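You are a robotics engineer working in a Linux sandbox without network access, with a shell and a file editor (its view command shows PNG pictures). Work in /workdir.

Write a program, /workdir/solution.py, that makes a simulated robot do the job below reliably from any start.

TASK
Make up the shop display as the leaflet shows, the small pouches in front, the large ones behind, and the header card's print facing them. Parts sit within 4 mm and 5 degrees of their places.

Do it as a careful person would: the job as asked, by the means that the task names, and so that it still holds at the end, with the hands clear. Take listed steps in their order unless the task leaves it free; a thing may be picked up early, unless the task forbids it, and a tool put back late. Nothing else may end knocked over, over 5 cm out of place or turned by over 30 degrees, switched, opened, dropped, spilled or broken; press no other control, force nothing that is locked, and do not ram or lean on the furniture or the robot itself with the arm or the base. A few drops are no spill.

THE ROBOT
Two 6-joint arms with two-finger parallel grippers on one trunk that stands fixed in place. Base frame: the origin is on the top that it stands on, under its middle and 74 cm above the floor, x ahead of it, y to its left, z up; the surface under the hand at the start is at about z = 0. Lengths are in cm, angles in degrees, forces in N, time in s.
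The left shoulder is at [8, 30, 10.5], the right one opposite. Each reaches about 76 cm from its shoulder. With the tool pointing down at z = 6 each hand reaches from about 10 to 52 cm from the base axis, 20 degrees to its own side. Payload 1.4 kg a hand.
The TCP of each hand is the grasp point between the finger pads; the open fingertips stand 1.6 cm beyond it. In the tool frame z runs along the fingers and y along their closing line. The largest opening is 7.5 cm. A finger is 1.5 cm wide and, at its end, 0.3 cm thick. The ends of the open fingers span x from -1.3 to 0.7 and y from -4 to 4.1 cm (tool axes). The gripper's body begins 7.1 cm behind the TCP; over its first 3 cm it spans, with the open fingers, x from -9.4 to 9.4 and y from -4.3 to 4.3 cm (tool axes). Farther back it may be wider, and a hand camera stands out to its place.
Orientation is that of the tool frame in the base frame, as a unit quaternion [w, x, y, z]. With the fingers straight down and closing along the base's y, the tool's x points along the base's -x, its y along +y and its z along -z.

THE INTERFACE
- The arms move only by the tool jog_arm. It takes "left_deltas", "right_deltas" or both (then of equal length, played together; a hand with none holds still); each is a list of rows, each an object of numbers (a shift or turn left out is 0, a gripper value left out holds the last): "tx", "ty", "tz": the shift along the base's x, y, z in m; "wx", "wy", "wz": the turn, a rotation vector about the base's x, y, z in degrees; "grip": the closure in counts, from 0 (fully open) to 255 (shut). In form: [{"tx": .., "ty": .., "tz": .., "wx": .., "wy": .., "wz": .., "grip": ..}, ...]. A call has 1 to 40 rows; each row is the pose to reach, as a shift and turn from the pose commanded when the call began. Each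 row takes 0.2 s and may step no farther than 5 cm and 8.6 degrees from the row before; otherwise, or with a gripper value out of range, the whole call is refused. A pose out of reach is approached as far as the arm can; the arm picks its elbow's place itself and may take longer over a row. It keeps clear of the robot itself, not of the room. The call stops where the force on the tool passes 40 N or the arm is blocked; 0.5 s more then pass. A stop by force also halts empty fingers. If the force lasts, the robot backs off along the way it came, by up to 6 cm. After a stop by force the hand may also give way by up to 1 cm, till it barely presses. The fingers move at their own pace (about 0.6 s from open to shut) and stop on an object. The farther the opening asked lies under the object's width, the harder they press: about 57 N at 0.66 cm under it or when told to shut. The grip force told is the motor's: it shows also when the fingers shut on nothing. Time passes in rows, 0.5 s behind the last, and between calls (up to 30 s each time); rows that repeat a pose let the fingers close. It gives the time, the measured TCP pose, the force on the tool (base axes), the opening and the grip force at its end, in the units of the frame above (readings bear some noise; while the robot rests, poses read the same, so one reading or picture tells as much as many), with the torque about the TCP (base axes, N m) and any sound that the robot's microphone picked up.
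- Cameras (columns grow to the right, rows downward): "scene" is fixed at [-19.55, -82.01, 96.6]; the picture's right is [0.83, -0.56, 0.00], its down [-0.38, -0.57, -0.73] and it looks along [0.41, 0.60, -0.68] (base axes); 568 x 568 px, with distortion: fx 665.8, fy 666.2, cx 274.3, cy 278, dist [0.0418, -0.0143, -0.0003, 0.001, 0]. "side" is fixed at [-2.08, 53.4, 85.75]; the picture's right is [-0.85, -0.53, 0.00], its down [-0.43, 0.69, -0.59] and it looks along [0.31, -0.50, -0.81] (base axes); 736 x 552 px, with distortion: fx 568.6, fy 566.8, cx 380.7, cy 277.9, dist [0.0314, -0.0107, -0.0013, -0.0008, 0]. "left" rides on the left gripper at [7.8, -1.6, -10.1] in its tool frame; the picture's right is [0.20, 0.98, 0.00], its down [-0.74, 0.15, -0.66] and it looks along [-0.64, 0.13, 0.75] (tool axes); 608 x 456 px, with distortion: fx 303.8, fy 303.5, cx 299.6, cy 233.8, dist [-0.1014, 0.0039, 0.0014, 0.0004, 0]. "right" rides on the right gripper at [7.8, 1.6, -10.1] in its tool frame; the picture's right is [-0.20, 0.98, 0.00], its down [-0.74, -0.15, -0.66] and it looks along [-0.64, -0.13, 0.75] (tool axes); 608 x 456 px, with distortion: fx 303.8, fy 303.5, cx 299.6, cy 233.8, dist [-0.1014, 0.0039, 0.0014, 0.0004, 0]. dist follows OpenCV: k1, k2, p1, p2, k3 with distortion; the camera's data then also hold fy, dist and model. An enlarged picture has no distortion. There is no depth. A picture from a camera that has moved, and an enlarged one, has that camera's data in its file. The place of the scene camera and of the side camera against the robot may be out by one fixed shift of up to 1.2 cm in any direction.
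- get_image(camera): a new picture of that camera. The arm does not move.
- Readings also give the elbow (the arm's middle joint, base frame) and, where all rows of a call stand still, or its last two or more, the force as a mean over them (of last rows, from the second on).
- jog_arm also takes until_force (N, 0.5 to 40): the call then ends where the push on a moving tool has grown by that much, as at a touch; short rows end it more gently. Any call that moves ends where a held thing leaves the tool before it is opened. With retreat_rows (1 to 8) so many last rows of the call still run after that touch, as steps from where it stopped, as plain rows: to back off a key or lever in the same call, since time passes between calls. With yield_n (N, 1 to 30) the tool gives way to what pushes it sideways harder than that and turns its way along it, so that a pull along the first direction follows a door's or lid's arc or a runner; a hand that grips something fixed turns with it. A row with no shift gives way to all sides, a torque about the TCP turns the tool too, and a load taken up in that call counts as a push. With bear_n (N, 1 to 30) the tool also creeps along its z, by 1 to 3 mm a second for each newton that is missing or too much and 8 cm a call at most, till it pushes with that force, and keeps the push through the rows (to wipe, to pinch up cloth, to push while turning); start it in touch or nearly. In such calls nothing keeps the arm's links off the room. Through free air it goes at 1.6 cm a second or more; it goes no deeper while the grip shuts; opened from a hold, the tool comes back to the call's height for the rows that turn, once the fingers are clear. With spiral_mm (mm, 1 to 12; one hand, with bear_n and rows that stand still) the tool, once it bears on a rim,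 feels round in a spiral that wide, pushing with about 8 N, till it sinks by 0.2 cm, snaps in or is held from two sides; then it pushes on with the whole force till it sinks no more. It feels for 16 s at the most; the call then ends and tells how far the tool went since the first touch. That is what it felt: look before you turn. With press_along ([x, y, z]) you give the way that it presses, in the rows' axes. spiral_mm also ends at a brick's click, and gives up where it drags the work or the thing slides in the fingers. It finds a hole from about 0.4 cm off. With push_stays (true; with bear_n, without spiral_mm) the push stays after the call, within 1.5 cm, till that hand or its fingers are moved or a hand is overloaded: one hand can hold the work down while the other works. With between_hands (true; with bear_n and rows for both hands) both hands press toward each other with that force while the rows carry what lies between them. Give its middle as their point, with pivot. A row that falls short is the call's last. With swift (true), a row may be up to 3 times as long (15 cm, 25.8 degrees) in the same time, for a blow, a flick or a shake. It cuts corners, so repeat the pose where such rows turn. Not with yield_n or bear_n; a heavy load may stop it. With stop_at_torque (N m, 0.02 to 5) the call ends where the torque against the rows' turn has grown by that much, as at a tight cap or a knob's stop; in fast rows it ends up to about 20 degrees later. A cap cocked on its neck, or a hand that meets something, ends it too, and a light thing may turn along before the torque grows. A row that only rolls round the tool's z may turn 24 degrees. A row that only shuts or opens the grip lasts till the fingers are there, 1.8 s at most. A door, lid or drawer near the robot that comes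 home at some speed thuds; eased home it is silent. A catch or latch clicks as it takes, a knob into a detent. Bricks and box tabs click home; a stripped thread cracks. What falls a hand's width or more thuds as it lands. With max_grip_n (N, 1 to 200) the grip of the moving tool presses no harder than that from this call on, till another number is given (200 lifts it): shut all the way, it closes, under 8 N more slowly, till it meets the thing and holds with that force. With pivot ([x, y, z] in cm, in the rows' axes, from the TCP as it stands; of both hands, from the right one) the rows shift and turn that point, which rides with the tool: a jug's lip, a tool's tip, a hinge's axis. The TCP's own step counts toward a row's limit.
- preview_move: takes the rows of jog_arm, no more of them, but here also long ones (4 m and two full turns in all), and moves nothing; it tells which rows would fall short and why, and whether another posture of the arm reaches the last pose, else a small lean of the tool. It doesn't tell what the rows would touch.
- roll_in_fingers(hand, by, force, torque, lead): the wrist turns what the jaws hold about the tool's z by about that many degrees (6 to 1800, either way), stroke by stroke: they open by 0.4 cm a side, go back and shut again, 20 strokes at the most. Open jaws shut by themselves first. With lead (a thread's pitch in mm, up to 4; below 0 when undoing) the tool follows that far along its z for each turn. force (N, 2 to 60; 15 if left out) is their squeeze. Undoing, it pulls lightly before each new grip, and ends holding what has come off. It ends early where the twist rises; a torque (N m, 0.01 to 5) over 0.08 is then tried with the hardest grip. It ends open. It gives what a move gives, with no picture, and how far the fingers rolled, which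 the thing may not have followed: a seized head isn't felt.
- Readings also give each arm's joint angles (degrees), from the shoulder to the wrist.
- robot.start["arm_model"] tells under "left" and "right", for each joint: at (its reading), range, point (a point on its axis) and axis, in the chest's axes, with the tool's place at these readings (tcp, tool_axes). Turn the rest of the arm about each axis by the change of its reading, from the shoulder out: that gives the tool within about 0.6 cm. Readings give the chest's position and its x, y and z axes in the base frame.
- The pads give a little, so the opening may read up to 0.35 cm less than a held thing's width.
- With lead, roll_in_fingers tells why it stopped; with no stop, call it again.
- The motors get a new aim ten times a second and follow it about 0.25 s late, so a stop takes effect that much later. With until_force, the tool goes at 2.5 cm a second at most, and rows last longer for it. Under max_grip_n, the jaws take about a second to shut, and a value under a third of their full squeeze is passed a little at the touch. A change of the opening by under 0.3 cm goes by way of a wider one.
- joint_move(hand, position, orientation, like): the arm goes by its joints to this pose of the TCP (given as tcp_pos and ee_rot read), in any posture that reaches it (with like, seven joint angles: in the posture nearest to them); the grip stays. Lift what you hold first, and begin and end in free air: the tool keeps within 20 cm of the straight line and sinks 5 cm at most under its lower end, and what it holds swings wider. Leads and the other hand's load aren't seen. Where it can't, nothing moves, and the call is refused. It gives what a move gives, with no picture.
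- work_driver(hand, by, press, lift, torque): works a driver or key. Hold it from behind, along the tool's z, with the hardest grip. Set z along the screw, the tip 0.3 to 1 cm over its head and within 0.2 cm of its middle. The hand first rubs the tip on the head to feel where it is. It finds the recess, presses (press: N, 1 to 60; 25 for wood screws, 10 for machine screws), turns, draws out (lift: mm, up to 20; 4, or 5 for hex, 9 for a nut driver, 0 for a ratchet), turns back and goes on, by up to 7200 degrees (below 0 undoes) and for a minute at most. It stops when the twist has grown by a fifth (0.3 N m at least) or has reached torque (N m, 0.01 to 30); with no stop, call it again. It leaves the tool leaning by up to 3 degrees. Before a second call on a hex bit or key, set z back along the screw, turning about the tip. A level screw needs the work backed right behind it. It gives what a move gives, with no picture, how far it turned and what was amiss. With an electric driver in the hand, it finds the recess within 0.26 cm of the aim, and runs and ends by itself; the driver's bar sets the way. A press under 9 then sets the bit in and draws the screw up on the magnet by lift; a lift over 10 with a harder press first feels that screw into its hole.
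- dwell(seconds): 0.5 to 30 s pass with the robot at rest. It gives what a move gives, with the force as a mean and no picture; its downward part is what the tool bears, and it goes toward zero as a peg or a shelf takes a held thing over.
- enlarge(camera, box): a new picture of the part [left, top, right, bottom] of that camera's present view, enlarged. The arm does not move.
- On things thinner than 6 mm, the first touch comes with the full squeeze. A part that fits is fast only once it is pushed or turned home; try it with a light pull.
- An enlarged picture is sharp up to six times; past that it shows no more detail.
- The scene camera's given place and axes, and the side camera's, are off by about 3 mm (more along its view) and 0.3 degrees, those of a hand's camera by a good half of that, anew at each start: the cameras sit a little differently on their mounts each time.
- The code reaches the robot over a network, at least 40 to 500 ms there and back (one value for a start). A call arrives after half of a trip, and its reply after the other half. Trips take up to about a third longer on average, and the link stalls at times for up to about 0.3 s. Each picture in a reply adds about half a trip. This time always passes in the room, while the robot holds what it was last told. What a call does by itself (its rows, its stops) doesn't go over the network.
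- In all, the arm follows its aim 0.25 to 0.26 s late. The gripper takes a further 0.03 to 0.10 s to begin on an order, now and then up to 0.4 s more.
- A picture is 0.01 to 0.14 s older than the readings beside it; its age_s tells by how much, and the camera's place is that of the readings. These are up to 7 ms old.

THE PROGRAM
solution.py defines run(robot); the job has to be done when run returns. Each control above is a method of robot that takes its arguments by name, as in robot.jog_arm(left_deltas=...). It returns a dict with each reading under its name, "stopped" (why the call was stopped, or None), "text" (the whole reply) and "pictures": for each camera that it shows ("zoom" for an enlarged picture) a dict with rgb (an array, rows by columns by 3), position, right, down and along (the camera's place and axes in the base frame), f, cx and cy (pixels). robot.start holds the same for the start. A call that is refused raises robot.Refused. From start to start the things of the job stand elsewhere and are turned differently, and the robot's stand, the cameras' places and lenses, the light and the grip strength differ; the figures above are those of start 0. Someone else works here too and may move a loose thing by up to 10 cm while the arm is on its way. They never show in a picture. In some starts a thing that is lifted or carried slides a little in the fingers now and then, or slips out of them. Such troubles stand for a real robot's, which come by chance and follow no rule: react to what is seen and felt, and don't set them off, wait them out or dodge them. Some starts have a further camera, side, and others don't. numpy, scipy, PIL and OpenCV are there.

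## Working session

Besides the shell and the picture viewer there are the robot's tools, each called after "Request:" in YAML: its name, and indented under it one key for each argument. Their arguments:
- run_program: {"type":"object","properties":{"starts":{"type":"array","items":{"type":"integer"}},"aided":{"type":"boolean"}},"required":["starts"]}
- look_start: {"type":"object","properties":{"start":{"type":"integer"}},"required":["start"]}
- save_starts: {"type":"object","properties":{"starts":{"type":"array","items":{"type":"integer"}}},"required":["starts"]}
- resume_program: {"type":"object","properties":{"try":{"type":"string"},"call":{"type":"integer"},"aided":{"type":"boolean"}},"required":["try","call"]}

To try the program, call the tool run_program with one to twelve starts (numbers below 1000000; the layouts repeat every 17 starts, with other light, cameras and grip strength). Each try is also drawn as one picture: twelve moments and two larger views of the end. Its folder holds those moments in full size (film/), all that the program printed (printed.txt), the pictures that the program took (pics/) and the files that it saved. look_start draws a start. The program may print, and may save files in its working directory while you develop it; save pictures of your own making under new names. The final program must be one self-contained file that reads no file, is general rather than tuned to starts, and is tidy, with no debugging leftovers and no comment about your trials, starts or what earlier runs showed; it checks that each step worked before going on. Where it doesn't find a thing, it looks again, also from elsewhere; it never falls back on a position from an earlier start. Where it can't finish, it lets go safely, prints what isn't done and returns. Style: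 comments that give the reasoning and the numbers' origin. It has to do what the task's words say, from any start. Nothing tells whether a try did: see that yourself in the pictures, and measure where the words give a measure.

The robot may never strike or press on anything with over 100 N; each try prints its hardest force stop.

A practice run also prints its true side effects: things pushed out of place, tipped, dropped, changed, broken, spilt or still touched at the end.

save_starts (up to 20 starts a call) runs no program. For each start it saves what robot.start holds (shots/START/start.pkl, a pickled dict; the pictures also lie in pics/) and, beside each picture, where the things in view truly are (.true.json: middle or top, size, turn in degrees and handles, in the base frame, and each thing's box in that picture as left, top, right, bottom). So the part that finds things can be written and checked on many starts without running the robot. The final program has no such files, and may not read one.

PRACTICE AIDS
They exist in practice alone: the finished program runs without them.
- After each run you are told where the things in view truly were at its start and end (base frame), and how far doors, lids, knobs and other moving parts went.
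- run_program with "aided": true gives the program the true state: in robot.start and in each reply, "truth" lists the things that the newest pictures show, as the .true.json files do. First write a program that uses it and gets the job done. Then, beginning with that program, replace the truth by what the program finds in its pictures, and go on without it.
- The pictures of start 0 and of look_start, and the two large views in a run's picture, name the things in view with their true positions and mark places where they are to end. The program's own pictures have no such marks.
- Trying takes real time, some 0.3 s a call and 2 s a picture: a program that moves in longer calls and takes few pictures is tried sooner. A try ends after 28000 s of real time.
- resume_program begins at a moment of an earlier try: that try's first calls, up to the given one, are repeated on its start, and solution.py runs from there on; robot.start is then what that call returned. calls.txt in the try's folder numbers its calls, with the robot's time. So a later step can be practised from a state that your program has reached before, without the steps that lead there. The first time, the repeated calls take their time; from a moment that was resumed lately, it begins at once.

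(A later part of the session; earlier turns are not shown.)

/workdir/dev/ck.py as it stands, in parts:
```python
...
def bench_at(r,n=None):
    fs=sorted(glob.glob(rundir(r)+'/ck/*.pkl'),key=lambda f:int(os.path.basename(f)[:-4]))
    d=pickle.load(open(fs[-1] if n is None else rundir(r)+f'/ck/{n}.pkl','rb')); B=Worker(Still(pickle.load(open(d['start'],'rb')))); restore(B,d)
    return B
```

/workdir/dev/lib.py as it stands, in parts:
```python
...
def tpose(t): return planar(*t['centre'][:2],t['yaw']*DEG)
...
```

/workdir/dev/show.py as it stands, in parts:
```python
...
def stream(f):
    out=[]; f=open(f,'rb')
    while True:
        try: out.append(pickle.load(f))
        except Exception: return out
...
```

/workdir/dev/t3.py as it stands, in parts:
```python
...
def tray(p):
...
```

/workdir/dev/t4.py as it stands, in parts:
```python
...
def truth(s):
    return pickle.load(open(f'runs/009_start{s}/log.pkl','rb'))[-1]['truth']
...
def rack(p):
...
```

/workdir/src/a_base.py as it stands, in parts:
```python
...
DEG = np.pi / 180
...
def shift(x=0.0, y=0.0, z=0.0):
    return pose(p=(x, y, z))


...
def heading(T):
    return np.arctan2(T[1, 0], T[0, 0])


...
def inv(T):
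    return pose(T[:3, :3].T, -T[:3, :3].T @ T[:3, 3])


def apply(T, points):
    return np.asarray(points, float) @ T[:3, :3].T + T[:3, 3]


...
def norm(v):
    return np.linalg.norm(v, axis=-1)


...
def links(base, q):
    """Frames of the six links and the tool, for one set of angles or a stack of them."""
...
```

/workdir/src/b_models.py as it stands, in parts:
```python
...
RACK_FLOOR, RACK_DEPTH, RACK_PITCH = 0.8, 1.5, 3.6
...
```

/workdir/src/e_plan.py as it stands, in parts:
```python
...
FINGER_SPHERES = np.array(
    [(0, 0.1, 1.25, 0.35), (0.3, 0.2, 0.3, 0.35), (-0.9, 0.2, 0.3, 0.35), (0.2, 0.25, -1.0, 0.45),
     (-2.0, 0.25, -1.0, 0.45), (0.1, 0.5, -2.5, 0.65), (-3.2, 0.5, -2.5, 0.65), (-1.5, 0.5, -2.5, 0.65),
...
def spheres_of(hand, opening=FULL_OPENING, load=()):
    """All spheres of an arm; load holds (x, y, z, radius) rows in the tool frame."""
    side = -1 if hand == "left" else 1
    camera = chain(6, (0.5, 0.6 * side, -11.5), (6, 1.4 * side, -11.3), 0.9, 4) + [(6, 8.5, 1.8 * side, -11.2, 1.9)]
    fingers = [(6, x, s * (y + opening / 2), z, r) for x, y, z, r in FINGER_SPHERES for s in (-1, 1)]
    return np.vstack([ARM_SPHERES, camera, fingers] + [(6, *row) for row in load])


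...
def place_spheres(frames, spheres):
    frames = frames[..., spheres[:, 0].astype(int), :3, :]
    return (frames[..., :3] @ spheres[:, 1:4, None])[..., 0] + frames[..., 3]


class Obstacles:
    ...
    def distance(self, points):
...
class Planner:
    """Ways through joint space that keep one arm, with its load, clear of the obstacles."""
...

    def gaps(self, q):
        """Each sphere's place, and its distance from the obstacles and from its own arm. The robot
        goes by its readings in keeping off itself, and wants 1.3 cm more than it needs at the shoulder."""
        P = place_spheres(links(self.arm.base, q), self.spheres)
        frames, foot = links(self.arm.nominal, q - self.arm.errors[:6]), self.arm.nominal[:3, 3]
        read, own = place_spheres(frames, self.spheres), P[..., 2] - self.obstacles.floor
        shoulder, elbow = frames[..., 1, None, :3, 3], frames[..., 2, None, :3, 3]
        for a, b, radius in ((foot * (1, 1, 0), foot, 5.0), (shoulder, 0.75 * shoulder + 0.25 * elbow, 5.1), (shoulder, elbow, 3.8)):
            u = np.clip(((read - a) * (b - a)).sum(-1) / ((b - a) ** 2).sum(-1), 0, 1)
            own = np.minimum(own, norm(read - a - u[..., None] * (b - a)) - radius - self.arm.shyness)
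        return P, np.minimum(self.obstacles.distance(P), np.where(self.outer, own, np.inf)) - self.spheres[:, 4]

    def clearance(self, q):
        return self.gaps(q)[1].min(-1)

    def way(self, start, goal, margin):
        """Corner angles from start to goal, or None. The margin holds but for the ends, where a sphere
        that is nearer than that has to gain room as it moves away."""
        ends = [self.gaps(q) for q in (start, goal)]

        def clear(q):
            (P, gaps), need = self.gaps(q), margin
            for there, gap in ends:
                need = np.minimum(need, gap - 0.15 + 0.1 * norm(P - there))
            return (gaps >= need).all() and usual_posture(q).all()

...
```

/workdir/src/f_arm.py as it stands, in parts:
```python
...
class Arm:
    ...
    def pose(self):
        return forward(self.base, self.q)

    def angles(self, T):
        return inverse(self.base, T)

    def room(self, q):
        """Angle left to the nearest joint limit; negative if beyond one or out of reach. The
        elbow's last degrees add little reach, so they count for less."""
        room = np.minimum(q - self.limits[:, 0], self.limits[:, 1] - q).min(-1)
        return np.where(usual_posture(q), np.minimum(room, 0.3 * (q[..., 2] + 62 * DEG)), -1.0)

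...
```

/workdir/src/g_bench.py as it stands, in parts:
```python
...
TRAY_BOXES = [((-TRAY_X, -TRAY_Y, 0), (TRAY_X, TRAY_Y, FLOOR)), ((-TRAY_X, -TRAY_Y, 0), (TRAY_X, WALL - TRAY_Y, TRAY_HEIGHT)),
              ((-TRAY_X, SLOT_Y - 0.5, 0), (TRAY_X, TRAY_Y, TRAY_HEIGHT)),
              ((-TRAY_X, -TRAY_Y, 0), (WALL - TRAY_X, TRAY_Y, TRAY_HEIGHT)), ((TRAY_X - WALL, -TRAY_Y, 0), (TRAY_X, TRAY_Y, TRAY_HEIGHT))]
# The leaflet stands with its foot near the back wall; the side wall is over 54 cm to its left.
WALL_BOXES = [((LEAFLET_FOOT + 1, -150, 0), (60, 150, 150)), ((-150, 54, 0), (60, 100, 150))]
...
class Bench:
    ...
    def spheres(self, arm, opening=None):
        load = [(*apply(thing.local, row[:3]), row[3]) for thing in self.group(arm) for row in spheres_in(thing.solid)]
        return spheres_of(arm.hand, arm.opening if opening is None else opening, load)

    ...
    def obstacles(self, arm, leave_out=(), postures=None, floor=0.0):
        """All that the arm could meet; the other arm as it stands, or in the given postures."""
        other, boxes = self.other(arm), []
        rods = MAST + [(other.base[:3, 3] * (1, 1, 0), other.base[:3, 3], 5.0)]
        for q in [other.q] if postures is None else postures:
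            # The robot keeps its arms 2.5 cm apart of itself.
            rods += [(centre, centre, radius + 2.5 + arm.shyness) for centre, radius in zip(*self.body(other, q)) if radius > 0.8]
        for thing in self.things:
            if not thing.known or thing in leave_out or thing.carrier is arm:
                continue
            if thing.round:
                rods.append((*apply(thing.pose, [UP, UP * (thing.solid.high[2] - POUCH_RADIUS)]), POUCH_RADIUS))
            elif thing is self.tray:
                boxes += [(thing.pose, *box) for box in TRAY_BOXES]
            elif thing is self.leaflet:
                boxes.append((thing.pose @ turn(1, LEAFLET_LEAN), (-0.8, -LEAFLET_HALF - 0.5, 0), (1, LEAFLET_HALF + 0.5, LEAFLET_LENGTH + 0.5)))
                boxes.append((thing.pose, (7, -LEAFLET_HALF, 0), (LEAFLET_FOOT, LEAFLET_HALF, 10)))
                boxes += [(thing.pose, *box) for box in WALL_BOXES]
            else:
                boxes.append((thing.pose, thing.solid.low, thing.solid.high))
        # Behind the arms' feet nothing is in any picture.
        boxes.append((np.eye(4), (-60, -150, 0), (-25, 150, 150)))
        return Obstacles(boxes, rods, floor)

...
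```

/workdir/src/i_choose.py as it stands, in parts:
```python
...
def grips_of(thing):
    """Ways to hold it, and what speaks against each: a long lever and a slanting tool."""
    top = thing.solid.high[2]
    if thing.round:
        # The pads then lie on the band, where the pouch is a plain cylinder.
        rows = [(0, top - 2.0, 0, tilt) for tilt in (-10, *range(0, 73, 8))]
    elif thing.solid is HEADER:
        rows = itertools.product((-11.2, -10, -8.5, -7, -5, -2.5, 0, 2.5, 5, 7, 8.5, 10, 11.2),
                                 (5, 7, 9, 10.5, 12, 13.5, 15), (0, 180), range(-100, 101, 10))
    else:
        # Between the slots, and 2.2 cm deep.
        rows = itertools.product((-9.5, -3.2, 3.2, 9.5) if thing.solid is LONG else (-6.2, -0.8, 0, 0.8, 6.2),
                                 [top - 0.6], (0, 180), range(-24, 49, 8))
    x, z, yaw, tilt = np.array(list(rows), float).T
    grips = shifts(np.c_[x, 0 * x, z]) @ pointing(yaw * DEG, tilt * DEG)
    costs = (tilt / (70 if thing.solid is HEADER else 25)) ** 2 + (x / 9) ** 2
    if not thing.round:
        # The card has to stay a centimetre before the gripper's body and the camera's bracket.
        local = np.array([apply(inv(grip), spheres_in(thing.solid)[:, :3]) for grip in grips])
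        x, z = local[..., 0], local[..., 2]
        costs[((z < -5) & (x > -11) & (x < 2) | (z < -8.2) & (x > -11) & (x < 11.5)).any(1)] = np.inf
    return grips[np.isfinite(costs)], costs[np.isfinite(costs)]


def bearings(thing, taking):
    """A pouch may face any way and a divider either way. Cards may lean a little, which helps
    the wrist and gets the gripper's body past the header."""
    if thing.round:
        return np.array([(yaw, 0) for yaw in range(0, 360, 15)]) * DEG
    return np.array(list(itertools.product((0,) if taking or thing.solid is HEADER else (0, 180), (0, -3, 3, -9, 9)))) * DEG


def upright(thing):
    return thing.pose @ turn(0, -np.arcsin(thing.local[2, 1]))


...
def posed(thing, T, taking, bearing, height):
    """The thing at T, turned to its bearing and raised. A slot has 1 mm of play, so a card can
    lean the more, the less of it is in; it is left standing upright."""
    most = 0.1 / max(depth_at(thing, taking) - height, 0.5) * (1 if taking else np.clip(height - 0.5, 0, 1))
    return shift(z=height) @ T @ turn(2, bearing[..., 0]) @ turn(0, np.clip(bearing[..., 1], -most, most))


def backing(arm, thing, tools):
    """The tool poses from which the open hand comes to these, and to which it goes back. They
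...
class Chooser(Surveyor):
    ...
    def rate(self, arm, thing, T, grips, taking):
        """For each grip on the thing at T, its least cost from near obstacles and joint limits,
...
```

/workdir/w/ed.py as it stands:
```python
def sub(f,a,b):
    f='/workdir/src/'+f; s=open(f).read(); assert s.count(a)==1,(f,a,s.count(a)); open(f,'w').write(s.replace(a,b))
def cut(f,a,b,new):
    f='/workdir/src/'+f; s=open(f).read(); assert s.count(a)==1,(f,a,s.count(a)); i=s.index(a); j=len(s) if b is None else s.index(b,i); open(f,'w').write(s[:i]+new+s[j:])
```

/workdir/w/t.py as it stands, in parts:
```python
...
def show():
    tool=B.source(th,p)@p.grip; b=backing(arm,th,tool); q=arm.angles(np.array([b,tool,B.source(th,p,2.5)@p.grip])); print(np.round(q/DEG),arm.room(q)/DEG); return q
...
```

```bash
cd /workdir && cat exp/dbg.py exp/hooks.py exp/restore.py w/L.sh w/ed.py build.py; cat dev/ck.py; cat dev/score.py; ls dev exp runs | head -150; df -h . | tail -1
```

```text
# ---- practice tail: logging, checkpoints
import json, os, pickle, sys, time, traceback, zlib, glob
np.set_printoptions(precision=2, suppress=True, linewidth=200)
OPT = eval(open('/workdir/exp/opt.txt').read())
LOG = open('log.txt', 'w', buffering=1)
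class Spy:
    def __init__(s, robot):
        s.r, s.n, s.t, s.start, s.Refused, s.truth, s.pics = robot, 0, 0, robot.start, robot.Refused, {}, 0
        s.t0 = time.time(); s.tag(robot.start)
    def tag(s, r):
        os.makedirs('my', exist_ok=True)
        for k, p in r.get('pictures', {}).items():
            p['file'] = os.path.abspath(f'my/{s.n:04d}_{k}.png'); cv2.imwrite(p['file'], p['rgb'][..., ::-1], [cv2.IMWRITE_PNG_COMPRESSION, 1])
            json.dump({a: np.asarray(b).tolist() for a, b in p.items() if a != 'rgb'}, open(p['file'][:-4] + '.json', 'w'))
        tr = r.get('truth')
        if tr:
            TRUTH.write(pickle.dumps((s.n, tr))); TRUTH.flush()
            if len(tr) == len(s.truth) and BENCH:
                tcps = [a.pose[:3, 3] for a in BENCH[0].arms if len(BENCH[0].group(a))]
                for a, b in zip(s.truth, tr):
                    d = norm(np.subtract(a['centre'], b['centre']))
                    if (d > 0.35 or abs(a['tilt'] - b['tilt']) > 4) and not (tcps and a['name'].split()[:2] == [t for t in BENCH[0].things if isinstance(t.carrier, Arm)][0].name.split()[:2]):
                        log('** TRUTH', b['name'], a['centre'], '->', b['centre'], 'yaw', a['yaw'], b['yaw'], 'tilt', a['tilt'], b['tilt'])
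            s.truth = tr
    def __getattr__(s, name):
        def f(**k):
            t = time.time()
            try: r = getattr(s.r, name)(**k)
            except s.Refused as e:
                log('REFUSED', name, e); raise
            s.n += 1; s.tag(r); s.t = r.get('t', s.t); s.pics += name in ('get_image', 'enlarge')
            h = 'left' if 'left_deltas' in k or k.get('hand') == 'left' else 'right'
            if name in ('jog_arm', 'joint_move'):
                rows = k.get(h + '_deltas', [])
                txt = [l for l in r['text'].split('\n') if not l.startswith(('left_', 'right_', 'chest', 't:'))]
                CALLS.write(f"{s.n} t={s.t:.1f} {name} {h} rows={len(rows)} {rows[-1].get('grip', '') if rows else ''} tcp={r[h + '_tcp_pos']} F={r[h + '_wrist_force']} M={r[h + '_moment']} op={r[h + '_opening']} gf={r[h + '_gripper_force']} stop={r['stopped']} real={time.time() - t:.1f} {txt}\n")
                if r['stopped']: log('STOPPED', r['stopped'])
            else: CALLS.write(f"{s.n} {name} {k} real={time.time() - t:.1f}\n")
            return r
        return f
CALLS = open('spy.txt', 'w', buffering=1); TRUTH = open('truth.pkl', 'wb'); FITS = open('fits.pkl', 'wb'); NF = [0]
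def log(*a): print(f'[{SPY.n} t={SPY.t:.0f} r={time.time() - SPY.t0:.0f}]', *a, file=LOG)
def sid(s):
    for n in ('TRAY', 'RACK', 'LEAFLET', 'LONG', 'SHORT', 'HEADER'):
        if globals()[n] is s: return n
    return (float(s.high[2]), int(s.materials[0]))
_vi = View.__init__
def _view(s, picture, T=None): _vi(s, picture, T); s.file = picture.get('file')
View.__init__ = _view
_fi = Fit.__init__
def _fit(s, views, targets, others, centre, covariance, search=True):
    t = time.time(); _fi(s, views, targets, others, centre, covariance, search)
    f = sys._getframe(1); who = []
    while f and len(who) < 3:
        if f.f_code.co_name[0] not in '<_': who.append(f.f_code.co_name)
        f = f.f_back
    FITS.write(pickle.dumps(dict(n=SPY.n, who=who, views=[(v.file, v.T, zlib.compress(v.covered.tobytes())) for v in views], targets=[(sid(a), T) for a, T in targets],
        others=[(sid(a), T) for a, T in others], centre=centre, cov=covariance, M=s.M, share=s.share, count=s.count, search=search))); FITS.flush()
    x = getattr(s, 'x', np.zeros(6)); sd = np.sqrt(np.diag(s.covariance)); k = np.repeat((1, 1 / DEG), 3)
    if 'best_fitting' not in who: log(f'   fit#{NF[0]}', '<'.join(who), sid(targets[0][0]), f'views={len(views)} share={s.share:.2f} worst={s.worst:.2f} n={s.count} x={x * k} sd={sd * k} {time.time() - t:.1f}s')
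    NF[0] += 1
Fit.__init__ = _fit
def brief(a):
    if isinstance(a, Thing): return a.name
    if isinstance(a, Arm): return a.hand
    if isinstance(a, Plan): return f'Plan({a.cost:.1f} {a.arm.hand} grip={a.grip[:3, 3]} {np.arctan2(a.grip[0, 2], -a.grip[2, 2]) / DEG:.0f} {"+" if a.grip[1, 1] > 0 else "-"} {a.before / DEG} {None if a.after is None else a.after / DEG} {None if a.place is None else a.place[:2, 3]})'
    if isinstance(a, (int, float, str, bool, np.floating, np.bool_)): return f'{a:.2f}' if isinstance(a, float) else str(a)
    return ''
def traced(cls, name):
    f = getattr(cls, name)
    def g(s, *a, **k):
        log('>', name, *[brief(x) for x in a])
        try: return f(s, *a, **k)
        except Exception as e:
            if not hasattr(e, 'told'): e.told = 1; log('!!', name, repr(e), '' if isinstance(e, Trouble) else traceback.format_exc())
            raise
    setattr(cls, name, g)
def snapshot(B):
    ref = lambda c: None if c is None else c.hand if isinstance(c, Arm) else B.things.index(c)
    return dict(n=SPY.n, start=START, things=[(ref(t.carrier), t.local, t.origin and (ref(t.origin[0]), t.origin[1]), {k: v for k, v in t.__dict__.items() if k not in ('carrier', 'local', 'solid', 'goal', 'name', 'origin')}) for t in B.things],
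                lenses={k: (v.T, v.clutter) for k, v in B.lenses.items()}, doubtful=B.doubtful,
                arms=[{k: v for k, v in a.__dict__.items() if k not in ('robot', 'lens')} | dict(reply={k: v for k, v in a.reply.items() if k != 'pictures'}) for a in B.arms], rng=RNG.bit_generator.state)
BENCH = []; _bi = Bench.__init__
def _bench(s, robot): _bi(s, robot); BENCH.append(s)
Bench.__init__ = _bench
def checkpoint(B):
    os.makedirs('ck', exist_ok=True); pickle.dump(snapshot(B), open(f'ck/{SPY.n}.pkl', 'wb')); log('CHECKPOINT', SPY.n)
exec(open('/workdir/exp/restore.py').read())
exec(open('/workdir/exp/hooks.py').read())
_run = run
def run(robot):
    global SPY, START
    SPY = Spy(robot); START = os.path.abspath('start.pkl')
    if OPT.get('resume'):
        d = pickle.load(open(OPT['resume'], 'rb')); START = d['start']; SPY.start = pickle.load(open(START, 'rb')); SPY.n = d['n']
        Worker.get_ready = lambda s: restore(s, d)
    else: pickle.dump(dict(robot.start), open(START, 'wb'))
    try: _run(SPY)
    except BaseException as e:
        log(traceback.format_exc()); print('EXC', repr(e)[:300]); checkpoint(BENCH[0])
    checkpoint(BENCH[0]); log('OFFSETS', [f'{offset(t):.2f}' for t in BENCH[0].order])
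    log('END'); print(f'calls {SPY.n} pics {SPY.pics} t={SPY.t:.0f} real={time.time() - SPY.t0:.0f}')
for _n in 'get_ready survey overview locate_leaflet locate_tray locate_rack locate_pouches complete calibrate make_room fetch pass_on bring stand insert let_go check get_clear let_go_safely glance plan move'.split():
    if hasattr(Worker, _n): traced(Worker, _n)
_move = Worker.move
def move(s, thing, *a):
    checkpoint(s); log('=== MOVE', thing.name)
    if OPT.get('stop') == thing.name: raise SystemExit
    r = _move(s, thing, *a)
    if thing.placed: log('   OFFSET', thing.name, f'{offset(thing):.2f}', thing.local[:3, 3] - thing.goal[:3, 3])
    return r
Worker.move = move
_news = Worker.news
def news(s, views):
    r = _news(s, views); log('   news', r); return r
Worker.news = news
_settle = Arm.settle
def settle(s, points, *a):
    n = SPY.n; _settle(s, points, *a)
    log('   settle', SPY.n - n, (apply(s.pose, points) - apply(forward(s.base, s.aim), points)).ravel(), 'F', s.reply[s.hand + '_wrist_force'])
Arm.settle = settle
def restore(B, d):
    deref = lambda c: None if c is None else B.arms[c == 'right'] if isinstance(c, str) else B.things[c]
    for t, (c, T, o, rest) in zip(B.things, d['things']):
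        t.carrier, t.local, t.origin = deref(c), T, o and (deref(o[0]), o[1]); t.__dict__.update(rest)
    for k, (T, c) in d['lenses'].items(): B.lenses[k].T, B.lenses[k].clutter = T, c
    for a, v in zip(B.arms, d['arms']): a.__dict__.update(v)
    RNG.bit_generator.state = d['rng']; B.doubtful = d['doubtful']
L () 
{ 
    awk -v a=$2 -v b=$3 '{n=substr($1,2)+0} n>=a&&n<=b' runs/$1/log.txt | sed -E 's/ t=[0-9]+ r=[0-9]+//; s/ +/ /g; s/<[a-z_]*<g//; s/ sd=.*//' | cut -c1-190
}
T () 
{ 
    python dev/tr.py $@ | sed -E 's/ t=[0-9.]+ +/ /; s/ op=.* gf=[0-9.]+ +/ /' | grep -v -E 'get_image|enlarge' | cut -c1-150
}
def sub(f,a,b):
    f='/workdir/src/'+f; s=open(f).read(); assert s.count(a)==1,(f,a,s.count(a)); open(f,'w').write(s.replace(a,b))
def cut(f,a,b,new):
    f='/workdir/src/'+f; s=open(f).read(); assert s.count(a)==1,(f,a,s.count(a)); i=s.index(a); j=len(s) if b is None else s.index(b,i); open(f,'w').write(s[:i]+new+s[j:])
import sys,glob
parts=[open(f).read().strip('\n') for f in sorted(glob.glob('/workdir/src/*.py'))]+[open(f).read() for f in sys.argv[2:]]
open(sys.argv[1],'w').write('\n\n\n'.join(parts)+'\n')
exec(open('/workdir/dev/show.py').read().split("if __name__")[0])
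exec(open('/workdir/exp/restore.py').read())
class Still:
    def __init__(s,start): s.start=start
def bench_at(r,n=None):
    fs=sorted(glob.glob(rundir(r)+'/ck/*.pkl'),key=lambda f:int(os.path.basename(f)[:-4]))
    d=pickle.load(open(fs[-1] if n is None else rundir(r)+f'/ck/{n}.pkl','rb')); B=Worker(Still(pickle.load(open(d['start'],'rb')))); restore(B,d)
    return B
# placement errors from the logged truth (aided runs)
exec(open('/workdir/dev/show.py').read().split("if __name__")[0])
def score(r):
    S=stream(rundir(r)+'/truth.pkl'); last={}
    n,tr=S[-1]; print(n,len(tr),tr[0] if len(sys.argv)>2 else '')
    tray=[t for t in tr if t['name']=='display tray'][0]; T=tpose(tray); out=[]
    for t in tr:
        p=apply(inv(T),t['centre']); w=t['name'].split()
        if abs(p[0])>14 or abs(p[1])>11 or t is tray: continue
        if w[-1]=='pouch': g=(COLUMN_X[list(COLOURS.values()).index(w[1])],ROW_Y[['small','medium','large'].index(w[0])],.6+t['size'][2]/2)
        elif w[0]=='short': g=(min(CROSS_X,key=lambda x:abs(x-p[0])),ROW_Y[1],2.5)
        elif w[0]=='long': g=(0,min(GUIDE_Y,key=lambda x:abs(x-p[1])),2.5)
        else: g=(0,SLOT_Y,8.85)
        d=(p-g)*10; out.append(f"{w[0][:2]}{w[1][0]}({d[0]:.0f},{d[1]:.0f},{d[2]:.0f}{'' if not t['tilt'] else ' t%d'%t['tilt']})")
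    print(r,' '.join(out))
for r in sys.argv[1:]: score(r)
dev:
__pycache__
bot0.py
c1.py
c2.py
c3.py
ck.py
dry.py
dry2.py
f1.py
f2.py
g1.py
g2.py
g3.py
k1.py
k2.py
kin.py
l1.py
lib.py
m1.py
m2.py
m3.py
m4.py
m5.py
p1.py
p2.py
p3.py
q1.py
q2.py
q3.py
score.py
show.py
t1.py
t2.py
t3.py
t4.py
t5.py
tr.py
vis.py

exp:
cal.py
dbg.py
fine.py
hooks.py
opt.txt
prev.py
restore.py
sf.py

runs:
002_start16
003_start15
004_start16
005_start16
006_start16
007_start16
008_start16
009_start0
009_start1
009_start10
009_start12
009_start13
009_start14
009_start15
009_start2
009_start4
009_start7
009_start8
010_start0
010_start4
010_start8
011_start4
011_start8
012_start0
013_start0
014_start0
015_start1
015_start2
016_start3
017_start1
017_start2
017_start4
017_start5
017_start6
017_start8
018_start8
019_start0
020_start100
020_start101
020_start102
020_start103
020_start104
020_start105
020_start106
020_start107
020_start108
020_start109
020_start110
020_start111
/dev/vda        252G  5.3G   76G   7% /
```

```bash
cd /workdir && cat dev/dry2.py dev/g1.py dev/lib.py dev/show.py; cat dev/tr.py
```

```text
# logic test: kinematic fake robot, perfect vision.  python dev/dry2.py starts...
exec(open('/workdir/dev/g1.py').read().split("if __name__")[0])
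import traceback
VERB=os.environ.get('V')
class Robot:
    class Refused(Exception): pass
    def __init__(s,n):
        s.start=pickle.load(open(f'/workdir/shots/{n}/start.pkl','rb')); s.T={h:rT(s.start,h) for h in ARM_BASE}; s.op={h:7.5 for h in ARM_BASE}
        s.mount={h:inv(s.T[h])@picture_pose(s.start['pictures'][h]) for h in ARM_BASE}; s.calls=s.rows=s.pics=0; s.width=0
    def reply(s):
        r=dict(stopped=None,text='')
        for h,T in s.T.items(): r[h+'_tcp_pos']=T[:3,3]; r[h+'_ee_rot']=np.roll(Rotation.from_matrix(T[:3,:3]).as_quat(),1); r[h+'_opening']=s.op[h]; r[h+'_joint angles']=[0]*7
        return r
    def jog_arm(s,**k):
        s.calls+=1; h='left' if 'left_deltas' in k else 'right'; rows=k[h+'_deltas']; T0=s.T[h]; prev=T0; s.rows+=len(rows); assert 1<=len(rows)<=40
        for r in rows:
            d=np.array([r[a] for a in ('tx','ty','tz','wx','wy','wz')])*np.repeat((100,DEG),3); T=twist(d,T0[:3,3])@T0; e=difference(prev,T)
            assert norm(e[:3])<=5 and norm(e[3:])<=8.6*DEG,e
            q=inverse(ARM_BASE[h],T); assert ((q>LIMITS[:,0]-1e-6)&(q<LIMITS[:,1]+1e-6)).all(),q
            prev=T
            if 'grip' in r: s.op[h]=7.5*(1-r['grip']/255) if r['grip']<255 else s.width
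        s.T[h]=prev; return s.reply()
    def get_image(s,camera):
        s.pics+=1; p=dict(s.start['pictures'][camera])
        if camera in s.T: T=s.T[camera]@s.mount[camera]; p.update(position=T[:3,3],right=T[:3,0],down=T[:3,1],along=T[:3,2])
        return dict(pictures={camera:p})
    def enlarge(s,camera,box): return dict(pictures={'zoom':s.get_image(camera)['pictures'][camera]})
def fit_init(s,views,targets,others,centre,covariance,search=True):
    s.M=np.eye(4); s.share=s.worst=.9; s.count=s.expected=500; s.covariance=covariance; s.information=np.linalg.inv(spread(.03,.1))
def dry(n):
    H=setup(n); R=Robot(n); W=Worker(R); out=[]
    real=Fit.__init__; Fit.__init__=fit_init
    W.leaflet.local=H.leaflet.local
    def loc(v): 
        if W.tray.local is None:
            for a,b in zip(W.things,H.things): a.local=b.local
    W.locate_leaflet=W.locate_rack=W.locate_pouches=lambda v:0; W.locate_tray=loc; W.news=lambda v:0
    def close_on(arm,thing,tool): R.width=4.2 if thing.round else .2; Handler.close_on(W,arm,thing,tool)
    W.close_on=close_on
    def plan(th):
        p=Chooser.plan(W,th); tilt=np.arctan2(abs(p.grip[0,2]),-p.grip[2,2])/DEG
        out.append(f'{p.arm.hand[0].upper()}{tilt:.0f}:{p.cost:.1f}'+('>' if p.place is not None else '~' if p.after is None else '')+(f'({p.grip[0,3]:.0f},{p.grip[2,3]:.0f})' if th.solid is HEADER else ''))
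        if VERB: print(th.name,out[-1],flush=True)
        return p
    W.plan=plan; t=time.time(); globals()['W']=W
    try: W.work()
    except Exception: traceback.print_exc()
    Fit.__init__=real
    print(n,' '.join(out),f'calls {R.calls} rows {R.rows} pics {R.pics} {time.time()-t:.0f}s',[t.name for t in W.order if offset(t)>.4],flush=True)
if __name__=='__main__':
    for n in map(int,sys.argv[1:]): dry(n)
exec(open('/workdir/dev/lib.py').read())
leaf=pickle.load(open('w/leaf.pkl','rb'))
class Fake:
    def __init__(s,n): s.start=pickle.load(open(f'/workdir/shots/{n}/start.pkl','rb'))
def setup(s):
    H=Handler(Fake(s)); tr=json.load(open(f'shots/{s}/pics/000_scene.true.json'))['things']; tray,rack,pouches=true_things(tr)
    H.tray.put(tray); H.rack.put(rack); H.leaflet.put(leaf[s])
    views=[H.cover(View(H.robot.start['pictures'][c])) for c in H.lenses]
    for p,(so,T) in zip(H.pouches,pouches): p.put(T)
    sv=Survey(views); rest=H.pouches[9:]
    for p,(g,x) in zip(rest,find_pouches(sv,sv.layer(H.but(rest)),TABLE_PLACES['pouch'],[p.solid for p in rest])):
        p.put(shift(*x))
        if g<20: print('weak',p.name,g,x)
    return H
if __name__=='__main__':
  for s in map(int,sys.argv[1:]):
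    H=setup(s); out=[]; t=time.time()
    for th in H.cards[3:5]+H.cards[:3]+H.pouches+H.cards[5:]:
        for k in range(3):
            try: p=H.plan(th)
            except Trouble as e: out.append('XXXX'); th.put(H.tray.pose@th.goal,H.tray); break
            tilt=np.arctan2(abs(p.grip[0,2]),-p.grip[2,2])/DEG
            out.append(f'{p.arm.hand[0].upper()}{tilt:.0f}:{p.cost:.1f}'+('>' if p.place is not None else '')+(f'({p.grip[0,3]:.0f},{p.grip[2,3]:.0f})' if th.solid is HEADER else ''))
            th.put(H.target(th,p),H.tray if p.place is None else None)
            if p.place is None: break
    print(s,' '.join(out),f'{time.time()-t:.0f}s')
import os
os.environ['OMP_NUM_THREADS']='1'; os.environ['OPENBLAS_NUM_THREADS']='1'
import glob,pickle,json,time,sys
sys.path.insert(0,'/workdir')
for f in sorted(glob.glob('/workdir/src/*.py')): exec(compile(open(f).read(),f,'exec'))
from w.mont import mont
np.set_printoptions(precision=3,suppress=True,linewidth=200)
def loadpic(f):
    p=json.load(open(f.replace('.png','.json'))); p['rgb']=cv2.imread(f)[...,::-1].copy(); return p
def rT(r,h): return pose(Rotation.from_quat(np.roll(r[h+'_ee_rot'],-1)).as_matrix(),r[h+'_tcp_pos'])
def draw(view,targets,others=(),k=1):
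    im=view.rgb[...,::-1].copy(); im[view.covered>0]=im[view.covered>0]*.7+(70,0,0)
    im=cv2.resize(im,None,fx=k,fy=k,interpolation=cv2.INTER_CUBIC); e=Edges(view,targets,others) if len(targets) else ()
    if len(e):
        r,ok=e.match(3)
        for p,a,b in zip(e.pixels,r,ok):
            cv2.circle(im,tuple(np.rint(((p+.5)*k-.5)*8).astype(int)),7,(0,255,0) if b and abs(a)<1 else (255,0,255),-1,cv2.LINE_AA,3)
    return im
def tpose(t): return planar(*t['centre'][:2],t['yaw']*DEG)
def true_things(tr):
    tray=tpose(tr[0]); rack=tpose(tr[3])@shift(0,1.8,0); col={v:k for k,v in COLOURS.items()}
    return tray,rack,[(make_pouch(t['size'][2],col[t['name'].split()[1]]),planar(*t['centre'][:2])) for t in tr[7:]]
# python dev/show.py run k idx... : overlays of logged fits
exec(open('/workdir/dev/lib.py').read())
import zlib
def stream(f):
    out=[]; f=open(f,'rb')
    while True:
        try: out.append(pickle.load(f))
        except Exception: return out
def solid_of(s): return globals()[s] if isinstance(s,str) else make_pouch(*s)
def load_fit(d):
    views=[]
    for f,T,c in d['views']:
        v=View(loadpic(f),T); v.covered=np.frombuffer(zlib.decompress(c),np.uint8).reshape(v.height,v.width).copy(); views.append(v)
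    return views,[(solid_of(s),T) for s,T in d['targets']],[(solid_of(s),T) for s,T in d['others']]
def rundir(r): return glob.glob(f'/workdir/runs/{int(r):03d}_*')[0] if r.isdigit() else f'/workdir/runs/{r}'
if __name__=='__main__':
    F=stream(rundir(sys.argv[1])+'/fits.pkl'); k=float(sys.argv[2]); ims=[]
    for i in sys.argv[3:]:
        d=F[int(i)]; views,t,o=load_fit(d)
        for v in views:
            im=draw(v,moved(d['M'],t),o,k); cv2.putText(im,f"#{i} {d['share']:.2f}",(5,20),0,.6,(0,255,255),2); ims.append(im)
    mont(ims,min(len(ims),2 if len(ims)<5 else 3),'/workdir/w/o.png',1)
# python dev/tr.py run from to [name words]: calls with the truth of a thing
exec(open('/workdir/dev/show.py').read().split("if __name__")[0])
d=rundir(sys.argv[1]); S=dict(stream(d+'/truth.pkl')); a,b=int(sys.argv[2]),int(sys.argv[3]); i=int(sys.argv[4])
for l in open(d+'/spy.txt'):
    n=int(l.split()[0])
    if a<=n<=b:
        t=S.get(n,[None]*16)[i]; extra=l[l.index('real='):].split(' ',1)[-1] if 'jog' in l else ''
        extra=[x for x in eval(extra) if 'joints allow' not in x] if extra else ''
        print(l[:l.index('real=')].replace('jog_arm','').replace('stop=None','').replace(', ',',')[:150],t and (t['centre'],t['yaw'],t['tilt']),extra or '')
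```

```bash
cd /workdir && cp -r src w/src_bak4 && cat > dev/h1.py <<'E'
exec(open('/workdir/dev/show.py').read().split("if __name__")[0])
for s in range(100,112):
    S=stream(f'runs/020_start{s}/truth.pkl'); out=[]; last=None
    for n,tr in S:
        if len(tr)<16: continue
        h=tr[6]; rack=tpose(S[0][1][3])@shift(0,1.8,0)
        p=apply(inv(rack),h['centre'])
        if p[2]>9.3: break
        k=(round(np.arcsin((p[1]-9)/8.25)/DEG),h['tilt'])
        if k!=last: out.append(f'{n}:{k}'); last=k
    print(s,' '.join(out[:14]))
print(S[0][1][6])
E
python dev/h1.py; for s in 100 101 102 103 104 106; do echo == $s; grep -E "MOVE|> fetch" runs/020_start$s/log.txt | head -10 | sed -E 's/ t=[0-9]+ r=[0-9]+//; s/ +/ /g' | grep fetch; done
```

```text
100 0:(3, 3) 61:(4, 4) 174:(4, 5) 723:(-2, 2)
101 0:(3, 3) 82:(3, 4) 137:(4, 4) 222:(3, 5) 384:(-7, 5)
102 0:(3, 3) 136:(3, 4) 137:(4, 5) 249:(-1, 0) 713:(-6, 5)
103 0:(3, 3) 166:(3, 4) 168:(4, 4) 253:(4, 5) 863:(-2, 2)
104 0:(2, 3) 107:(3, 4) 109:(4, 4) 160:(4, 5)
105 0:(3, 3)
== 100
[48] > fetch long divider 1 Plan(1.4 left grip=[9.5 0. 3.2] -8 - [0. 3.] [180. 0.] None)
[105] > fetch long divider 2 Plan(3.3 left grip=[9.5 0. 3.2] -0 - [0. 3.] [180. 0.] None)
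[163] > fetch short divider 1 Plan(3.0 left grip=[0.8 0. 3.2] -8 - [0. 0.] [180. 0.] None)
[216] > fetch short divider 2 Plan(3.0 left grip=[0.8 0. 3.2] -8 - [0. 0.] [180. 0.] None)
[268] > fetch short divider 3 Plan(3.0 left grip=[0.8 0. 3.2] -8 - [0. 0.] [180. 0.] None)
== 101
[71] > fetch long divider 1 Plan(1.4 left grip=[-9.5 0. 3.2] -8 - [0. 0.] [0. 0.] None)
[128] > fetch long divider 2 Plan(3.3 left grip=[9.5 0. 3.2] -0 - [0. 3.] [0. 0.] None)
[213] > fetch short divider 1 Plan(3.0 left grip=[0.8 0. 3.2] -0 - [0. 0.] [180. 0.] None)
[301] > fetch short divider 2 Plan(3.0 left grip=[0.8 0. 3.2] -0 - [0. 0.] [180. 0.] None)
== 102
[39] > fetch long divider 1 Plan(1.9 left grip=[-9.5 0. 3.2] 8 + [0. 3.] [0. 0.] None)
[126] > fetch long divider 2 Plan(3.3 left grip=[-9.5 0. 3.2] 0 + [0. 3.] [0. 0.] None)
[180] > fetch short divider 1 Plan(3.1 left grip=[0.8 0. 3.2] -8 - [0. 0.] [0. 0.] None)
[239] > fetch short divider 2 Plan(3.0 left grip=[0.8 0. 3.2] -8 - [0. 0.] [0. 0.] None)
== 103
[42] > fetch long divider 1 Plan(1.4 left grip=[-9.5 0. 3.2] -8 - [0. 0.] [0. 0.] None)
[97] > fetch long divider 2 Plan(3.3 left grip=[9.5 0. 3.2] -0 - [0. 3.] [0. 0.] None)
[156] > fetch short divider 1 Plan(3.0 left grip=[0.8 0. 3.2] -8 - [0. 0.] [0. 0.] None)
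[242] > fetch short divider 2 Plan(3.0 left grip=[0.8 0. 3.2] -0 - [0. 0.] [0. 0.] None)
== 104
[43] > fetch long divider 1 Plan(1.4 left grip=[-9.5 0. 3.2] -8 - [0. 0.] [0. 0.] None)
[97] > fetch long divider 2 Plan(3.3 left grip=[-9.5 0. 3.2] 0 + [0. 3.] [0. 0.] None)
[149] > fetch short divider 1 Plan(3.0 left grip=[-0.8 0. 3.2] 8 + [0. 0.] [0. 0.] None)
[200] > fetch short divider 2 Plan(3.0 left grip=[-0.8 0. 3.2] 8 + [0. 0.] [0. 0.] None)
[256] > fetch short divider 3 Plan(3.0 left grip=[-0.8 0. 3.2] 0 + [0. 0.] [0. 0.] None)
== 106
[62] > fetch long divider 1 Plan(1.4 left grip=[-9.5 0. 3.2] -8 - [0. 0.] [0. 0.] None)
[113] > fetch long divider 2 Plan(3.3 left grip=[9.5 0. 3.2] -0 - [0. 3.] [0. 0.] None)
[139] > fetch long divider 2 Plan(3.3 left grip=[9.5 0. 3.2] -0 - [0. 3.] [0. 0.] None)
[193] > fetch short divider 1 Plan(3.0 left grip=[0.8 0. 3.2] -0 - [0. 0.] [180. 0.] None)
[245] > fetch short divider 2 Plan(3.0 left grip=[0.8 0. 3.2] -8 - [0. 0.] [180. 0.] None)/workdir/dev/h1.py:9: RuntimeWarning: invalid value encountered in arcsin
  k=(round(np.arcsin((p[1]-9)/8.25)/DEG),h['tilt'])
Traceback (most recent call last):
  File "/workdir/dev/h1.py", line 9, in <module>
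    k=(round(np.arcsin((p[1]-9)/8.25)/DEG),h['tilt'])
       ~~~~~^^^^^^^^^^^^^^^^^^^^^^^^^^^^^^
ValueError: cannot convert float NaN to integer
```

```bash
cd /workdir && cat > w/e1.py <<'E'
exec(open('/workdir/w/ed.py').read())
# planner: separate gaps
cut('e_plan.py','    def gaps(self, q):','    def way(self','''    def gaps(self, q):
        """Each sphere's place, and its distances from the obstacles, the floor and its own arm. The robot
        goes by its readings in keeping off itself, and wants 1.3 cm more than it needs at the shoulder."""
        P = place_spheres(links(self.arm.base, q), self.spheres)
        frames, foot = links(self.arm.nominal, q - self.arm.errors[:6]), self.arm.nominal[:3, 3]
        read, own = place_spheres(frames, self.spheres), np.inf
        shoulder, elbow = frames[..., 1, None, :3, 3], frames[..., 2, None, :3, 3]
        for a, b, radius in ((foot * (1, 1, 0), foot, 5.0), (shoulder, 0.75 * shoulder + 0.25 * elbow, 5.1), (shoulder, elbow, 3.8)):
            u = np.clip(((read - a) * (b - a)).sum(-1) / ((b - a) ** 2).sum(-1), 0, 1)
            own = np.minimum(own, norm(read - a - u[..., None] * (b - a)) - radius - self.arm.shyness)
        outer = np.where(self.outer, [P[..., 2] - self.obstacles.floor, own], np.inf)
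        return P, np.stack([self.obstacles.distance(P), *outer], -2) - self.spheres[:, 4]

    def clearance(self, q):
        return self.gaps(q)[1].min((-2, -1))

''')
sub('e_plan.py','''                need = np.minimum(need, gap - 0.15 + 0.1 * norm(P - there))
''','''                away = norm(P - there)[:, None]
                need = np.minimum(need, gap - 0.15 + 0.08 * away + 0.015 * away ** 2)
''')
sub('e_plan.py','''[(0, 0.1, 1.25, 0.35), (0.3, 0.2, 0.3, 0.35),''','''[(0.35, 0.1, 1.3, 0.3), (-0.35, 0.1, 1.3, 0.3), (0.3, 0.2, 0.3, 0.35),''')
sub('g_bench.py','''            elif thing is self.tray:
                boxes += [(thing.pose, *box) for box in TRAY_BOXES]
''','''            elif thing in (self.tray, self.rack):
                boxes += [(thing.pose, *box) for box in (TRAY_BOXES if thing is self.tray else RACK_BOXES)]
''')
sub('g_bench.py','''# The leaflet stands with''','''RACK_BOXES = [((-7.4, -10.2, 0), (7.4, 10.2, RACK_FLOOR))] + [((x, -10, 0), (x + 2.1, 10, RACK_FLOOR + RACK_DEPTH)) for x in (-6.8, 4.7)]
# The leaflet stands with''')
sub('i_choose.py','''        # Between the slots, and 2.2 cm deep.''','''        # Between the slots, and 1.9 cm deep: that is 4 mm short of the rack's pegs.''')
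sub('i_choose.py','[top - 0.6]','[top - 0.3]')
E
python w/e1.py; . w/L.sh; L 020_start104 640 2000 | grep -v "fit#" | tail -40; ls runs/020_start104/ck | sort -n | tail -5
```

```text
[876] CHECKPOINT 876
[876] === MOVE header card
[876] > move header card
[876] > plan header card
[876] !! plan Trouble('no hand can bring the header card to its place') 
[876] > get_clear
[878] CHECKPOINT 878
[878] === MOVE header card
[878] > move header card
[878] > plan header card
[878] !! plan Trouble('no hand can bring the header card to its place') 
[878] > get_clear
[880] > survey
[880] > overview
[884] > locate_leaflet 
[884] > locate_tray 
[886] > locate_rack 
[886] > locate_pouches 
[886] news 0
[886] > complete 
[886] CHECKPOINT 886
[886] === MOVE header card
[886] > move header card
[886] > plan header card
[886] > make_room header card Plan(22.3 left grip=[-2.5 0. 12. ] 0 + [0. 9.] None None)
[886] > fetch header card Plan(22.3 left grip=[-2.5 0. 12. ] 0 + [0. 9.] None None)
[888] > glance
[890] news 0
[893] !! fetch Trouble("out of the left arm's reach") 
[893] > get_clear
[895] CHECKPOINT 895
[895] === MOVE header card
[895] > move header card
[895] > plan header card
[895] !! plan Trouble('no hand can bring the header card to its place') 
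[895] > let_go_safely
[895] > get_clear
[899] CHECKPOINT 899
[899] OFFSETS ['0.05', '0.02', '0.03', '0.04', '0.03', '0.10', '0.11', '0.16', '0.14', '0.17', '0.03', '0.02', '0.23', '0.17', '0.10', '0.15', '0.07', 'inf']
[899] END
876.pkl
878.pkl
886.pkl
895.pkl
899.pkl
```

```bash
cd /workdir && cat > dev/h2.py <<'E'
exec(open('/workdir/dev/ck.py').read())
B=bench_at('020_start104',886); h=B.cards[5]
print('rack',B.rack.pose[:2,3],heading(B.rack.pose)/DEG,'header',h.pose[:3,3],'tray',B.tray.pose[:2,3],heading(B.tray.pose)/DEG,'leaflet',B.leaflet.pose[:2,3],heading(B.leaflet.pose)/DEG)
arm=B.arms[0]; print(arm.errors[:6]/DEG, arm.errors[6:9], arm.limits/DEG)
grips,costs=grips_of(h); T=upright(h); ch=bearings(h,True)
low,mid,high=(posed(h,T,True,ch,z)[:,None]@grips for z in (0,.75,2.5))
q=arm.angles(np.stack([low,mid,high,backing(arm,h,low)])); room=arm.room(q)
print([(room[i]>2.5*DEG).any(0).sum() for i in range(4)], (room[:3].min(0)>2.5*DEG).any(0).sum(), (room.min(0)>2.5*DEG).any(0).sum())
ok=np.flatnonzero((room[:3].min(0)>2.5*DEG).any(0))
pl=Planner(arm,spheres_of(arm.hand,4.5),B.obstacles(arm,[h],postures=[]))
cost,after=B.rate(arm,h,B.tray.pose@h.goal,grips,False)
for i in ok[::3]:
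    k=room[:3,:,i].min(0).argmax(); g=grips[i]
    print(g[[0,2],3],f'{np.arctan2(g[0,2],-g[2,2])/DEG:.0f}','+' if g[1,1]>0 else '-',(room[:,k,i]/DEG).round(0),(q[0,k,i]/DEG).round(0),pl.clearance(q[:,k,i]).round(1),cost[i].round(1))
print('placings')
for i in np.flatnonzero(np.isfinite(cost))[::4]:
    g=grips[i]; print(g[[0,2],3],f'{np.arctan2(g[0,2],-g[2,2])/DEG:.0f}','+' if g[1,1]>0 else '-',cost[i].round(1),end='; ')
E
python dev/h2.py
```

```text
rack [35.339 44.234] -72.65590021593106 header [43.904 46.929  0.796] tray [31.41  12.083] -95.87986588595406 leaflet [52.326 15.581] 0.48828160388163266
[-0.655 -0.394  0.169 -2.656  0.874  3.552] [-1.555 -0.588 -0.266] [[-148.655  147.345]
 [ -88.394  117.606]
 [ -87.831   85.169]
 [ -90.      85.344]
 [ -87.126   88.874]
 [-114.448  120.   ]]
[np.int64(49), np.int64(183), np.int64(141), np.int64(25)] 49 25
[-11.2  12. ] -20 - [  7.  11.  10. -57.] [ 37.  36. -35.  78.  17. -69.] [4.4 4.8 5.  nan] inf
[-11.2  15. ] -20 + [ 6. 12. 10. 12.] [ 26.  31. -28.  79.  19.  99.] [ 7.1  7.6  7.8 11.8] inf
[-10.   13.5] -20 - [  3.  10.   8. -57.] [ 36.  36. -38.  82.  18. -71.] [5.6 6.  6.2 nan] inf
[-8.5 13.5] -10 + [ 4. 10.  8. 10.] [ 26.  32. -28.  81.   9.  99.] [ 7.4  7.9  8.1 10.6] inf
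[-7. 12.] 0 + [  3.   9.   7. -57.] [ 28.  33. -29.  82.  -1. 100.] [6.8 7.3 7.4 nan] inf
[-7.  13.5] -20 - [  3.  10.   8. -57.] [ 32.  34. -35.  82.  18. -75.] [8.4 8.9 9.  nan] inf
[-5. 12.] -10 - [  3.  10.   8. -57.] [ 33.  35. -33.  82.   9. -74.] [8.7 9.2 9.3 nan] inf
[-2.5 12. ] 0 + [ 4. 10.  8. 10.] [ 22.  31. -26.  81.  -0.  94.] [ 8.9  9.4 11.  12.6] inf
[ 0. 12.] 0 + [ 4. 10.  8.  9.] [ 18.  31. -26.  81.  -0.  91.] [ 9.7 10.2 11.7 14.1] inf
[ 2.5 12. ] 0 + [ 4. 10.  8.  9.] [ 15.  31. -26.  81.   0.  87.] [ 8.9  9.4 11.1 14.1] inf
[ 2.5 12. ] -10 - [ 4. 10.  8.  9.] [ 23.  31. -28.  82.   9. -84.] [ 8.9  9.4 11.1 14.1] inf
[ 5. 12.] 10 + [3. 9. 7. 8.] [ 15.  31. -27.  82. -10.  88.] [ 8.7  9.2 10.9 14.1] inf
[ 7. 12.] 0 + [  3.   9.   7. -57.] [  8.  32. -28.  82.   0.  81.] [ 8.7  9.2 10.9  nan] inf
[ 7. 12.] -10 - [3. 8. 7. 8.] [ 17.  31. -27.  83.  10. -91.] [ 8.7  9.2 10.9 13. ] inf
[ 8.5 12. ] -0 - [ 4. 10.  8.  9.] [ 19.  31. -26.  81.  -0. -89.] [ 8.4  9.3 10.4 12.9] inf
[11.2 12. ] 10 + [  4.  10.   8. -57.] [  7.  32. -29.  81.  -9.  79.] [7.5 8.5 9.6 nan] inf
[11.2 13.5] 10 - [  3.   8.   7. -57.] [ 19.  31. -27.  83. -10. -89.] [ 8.3  9.4 10.6  nan] inf
placings
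[-11.2  10.5] 40 - 8.1; [-11.2  12. ] 30 - 7.3; [-10.  12.] 10 + 5.0; [-10.  12.] 30 - 4.9; [-8.5 12. ] 10 + 5.3; [-8.5 13.5] 40 - 4.4; [-7. 12.] -0 - 5.5; [-7.  13.5] 20 - 5.0; [-5.  13.5] 40 + 4.0; [-2.5 12. ] 20 + 4.8; [-2.5 13.5] 10 - 2.6; [ 0. 12.] 20 + 3.4; [ 0. 15.] 20 - 3.2; [ 5.  13.5] 10 - 3.2; 
```

```bash
cd /workdir && ls runs/020_start104/my | tail -12
```

```text
0884_side.json
0884_side.png
0885_zoom.json
0885_zoom.png
0886_zoom.json
0886_zoom.png
0889_scene.json
0889_scene.png
0890_side.json
0890_side.png
0891_left.json
0891_left.png
```

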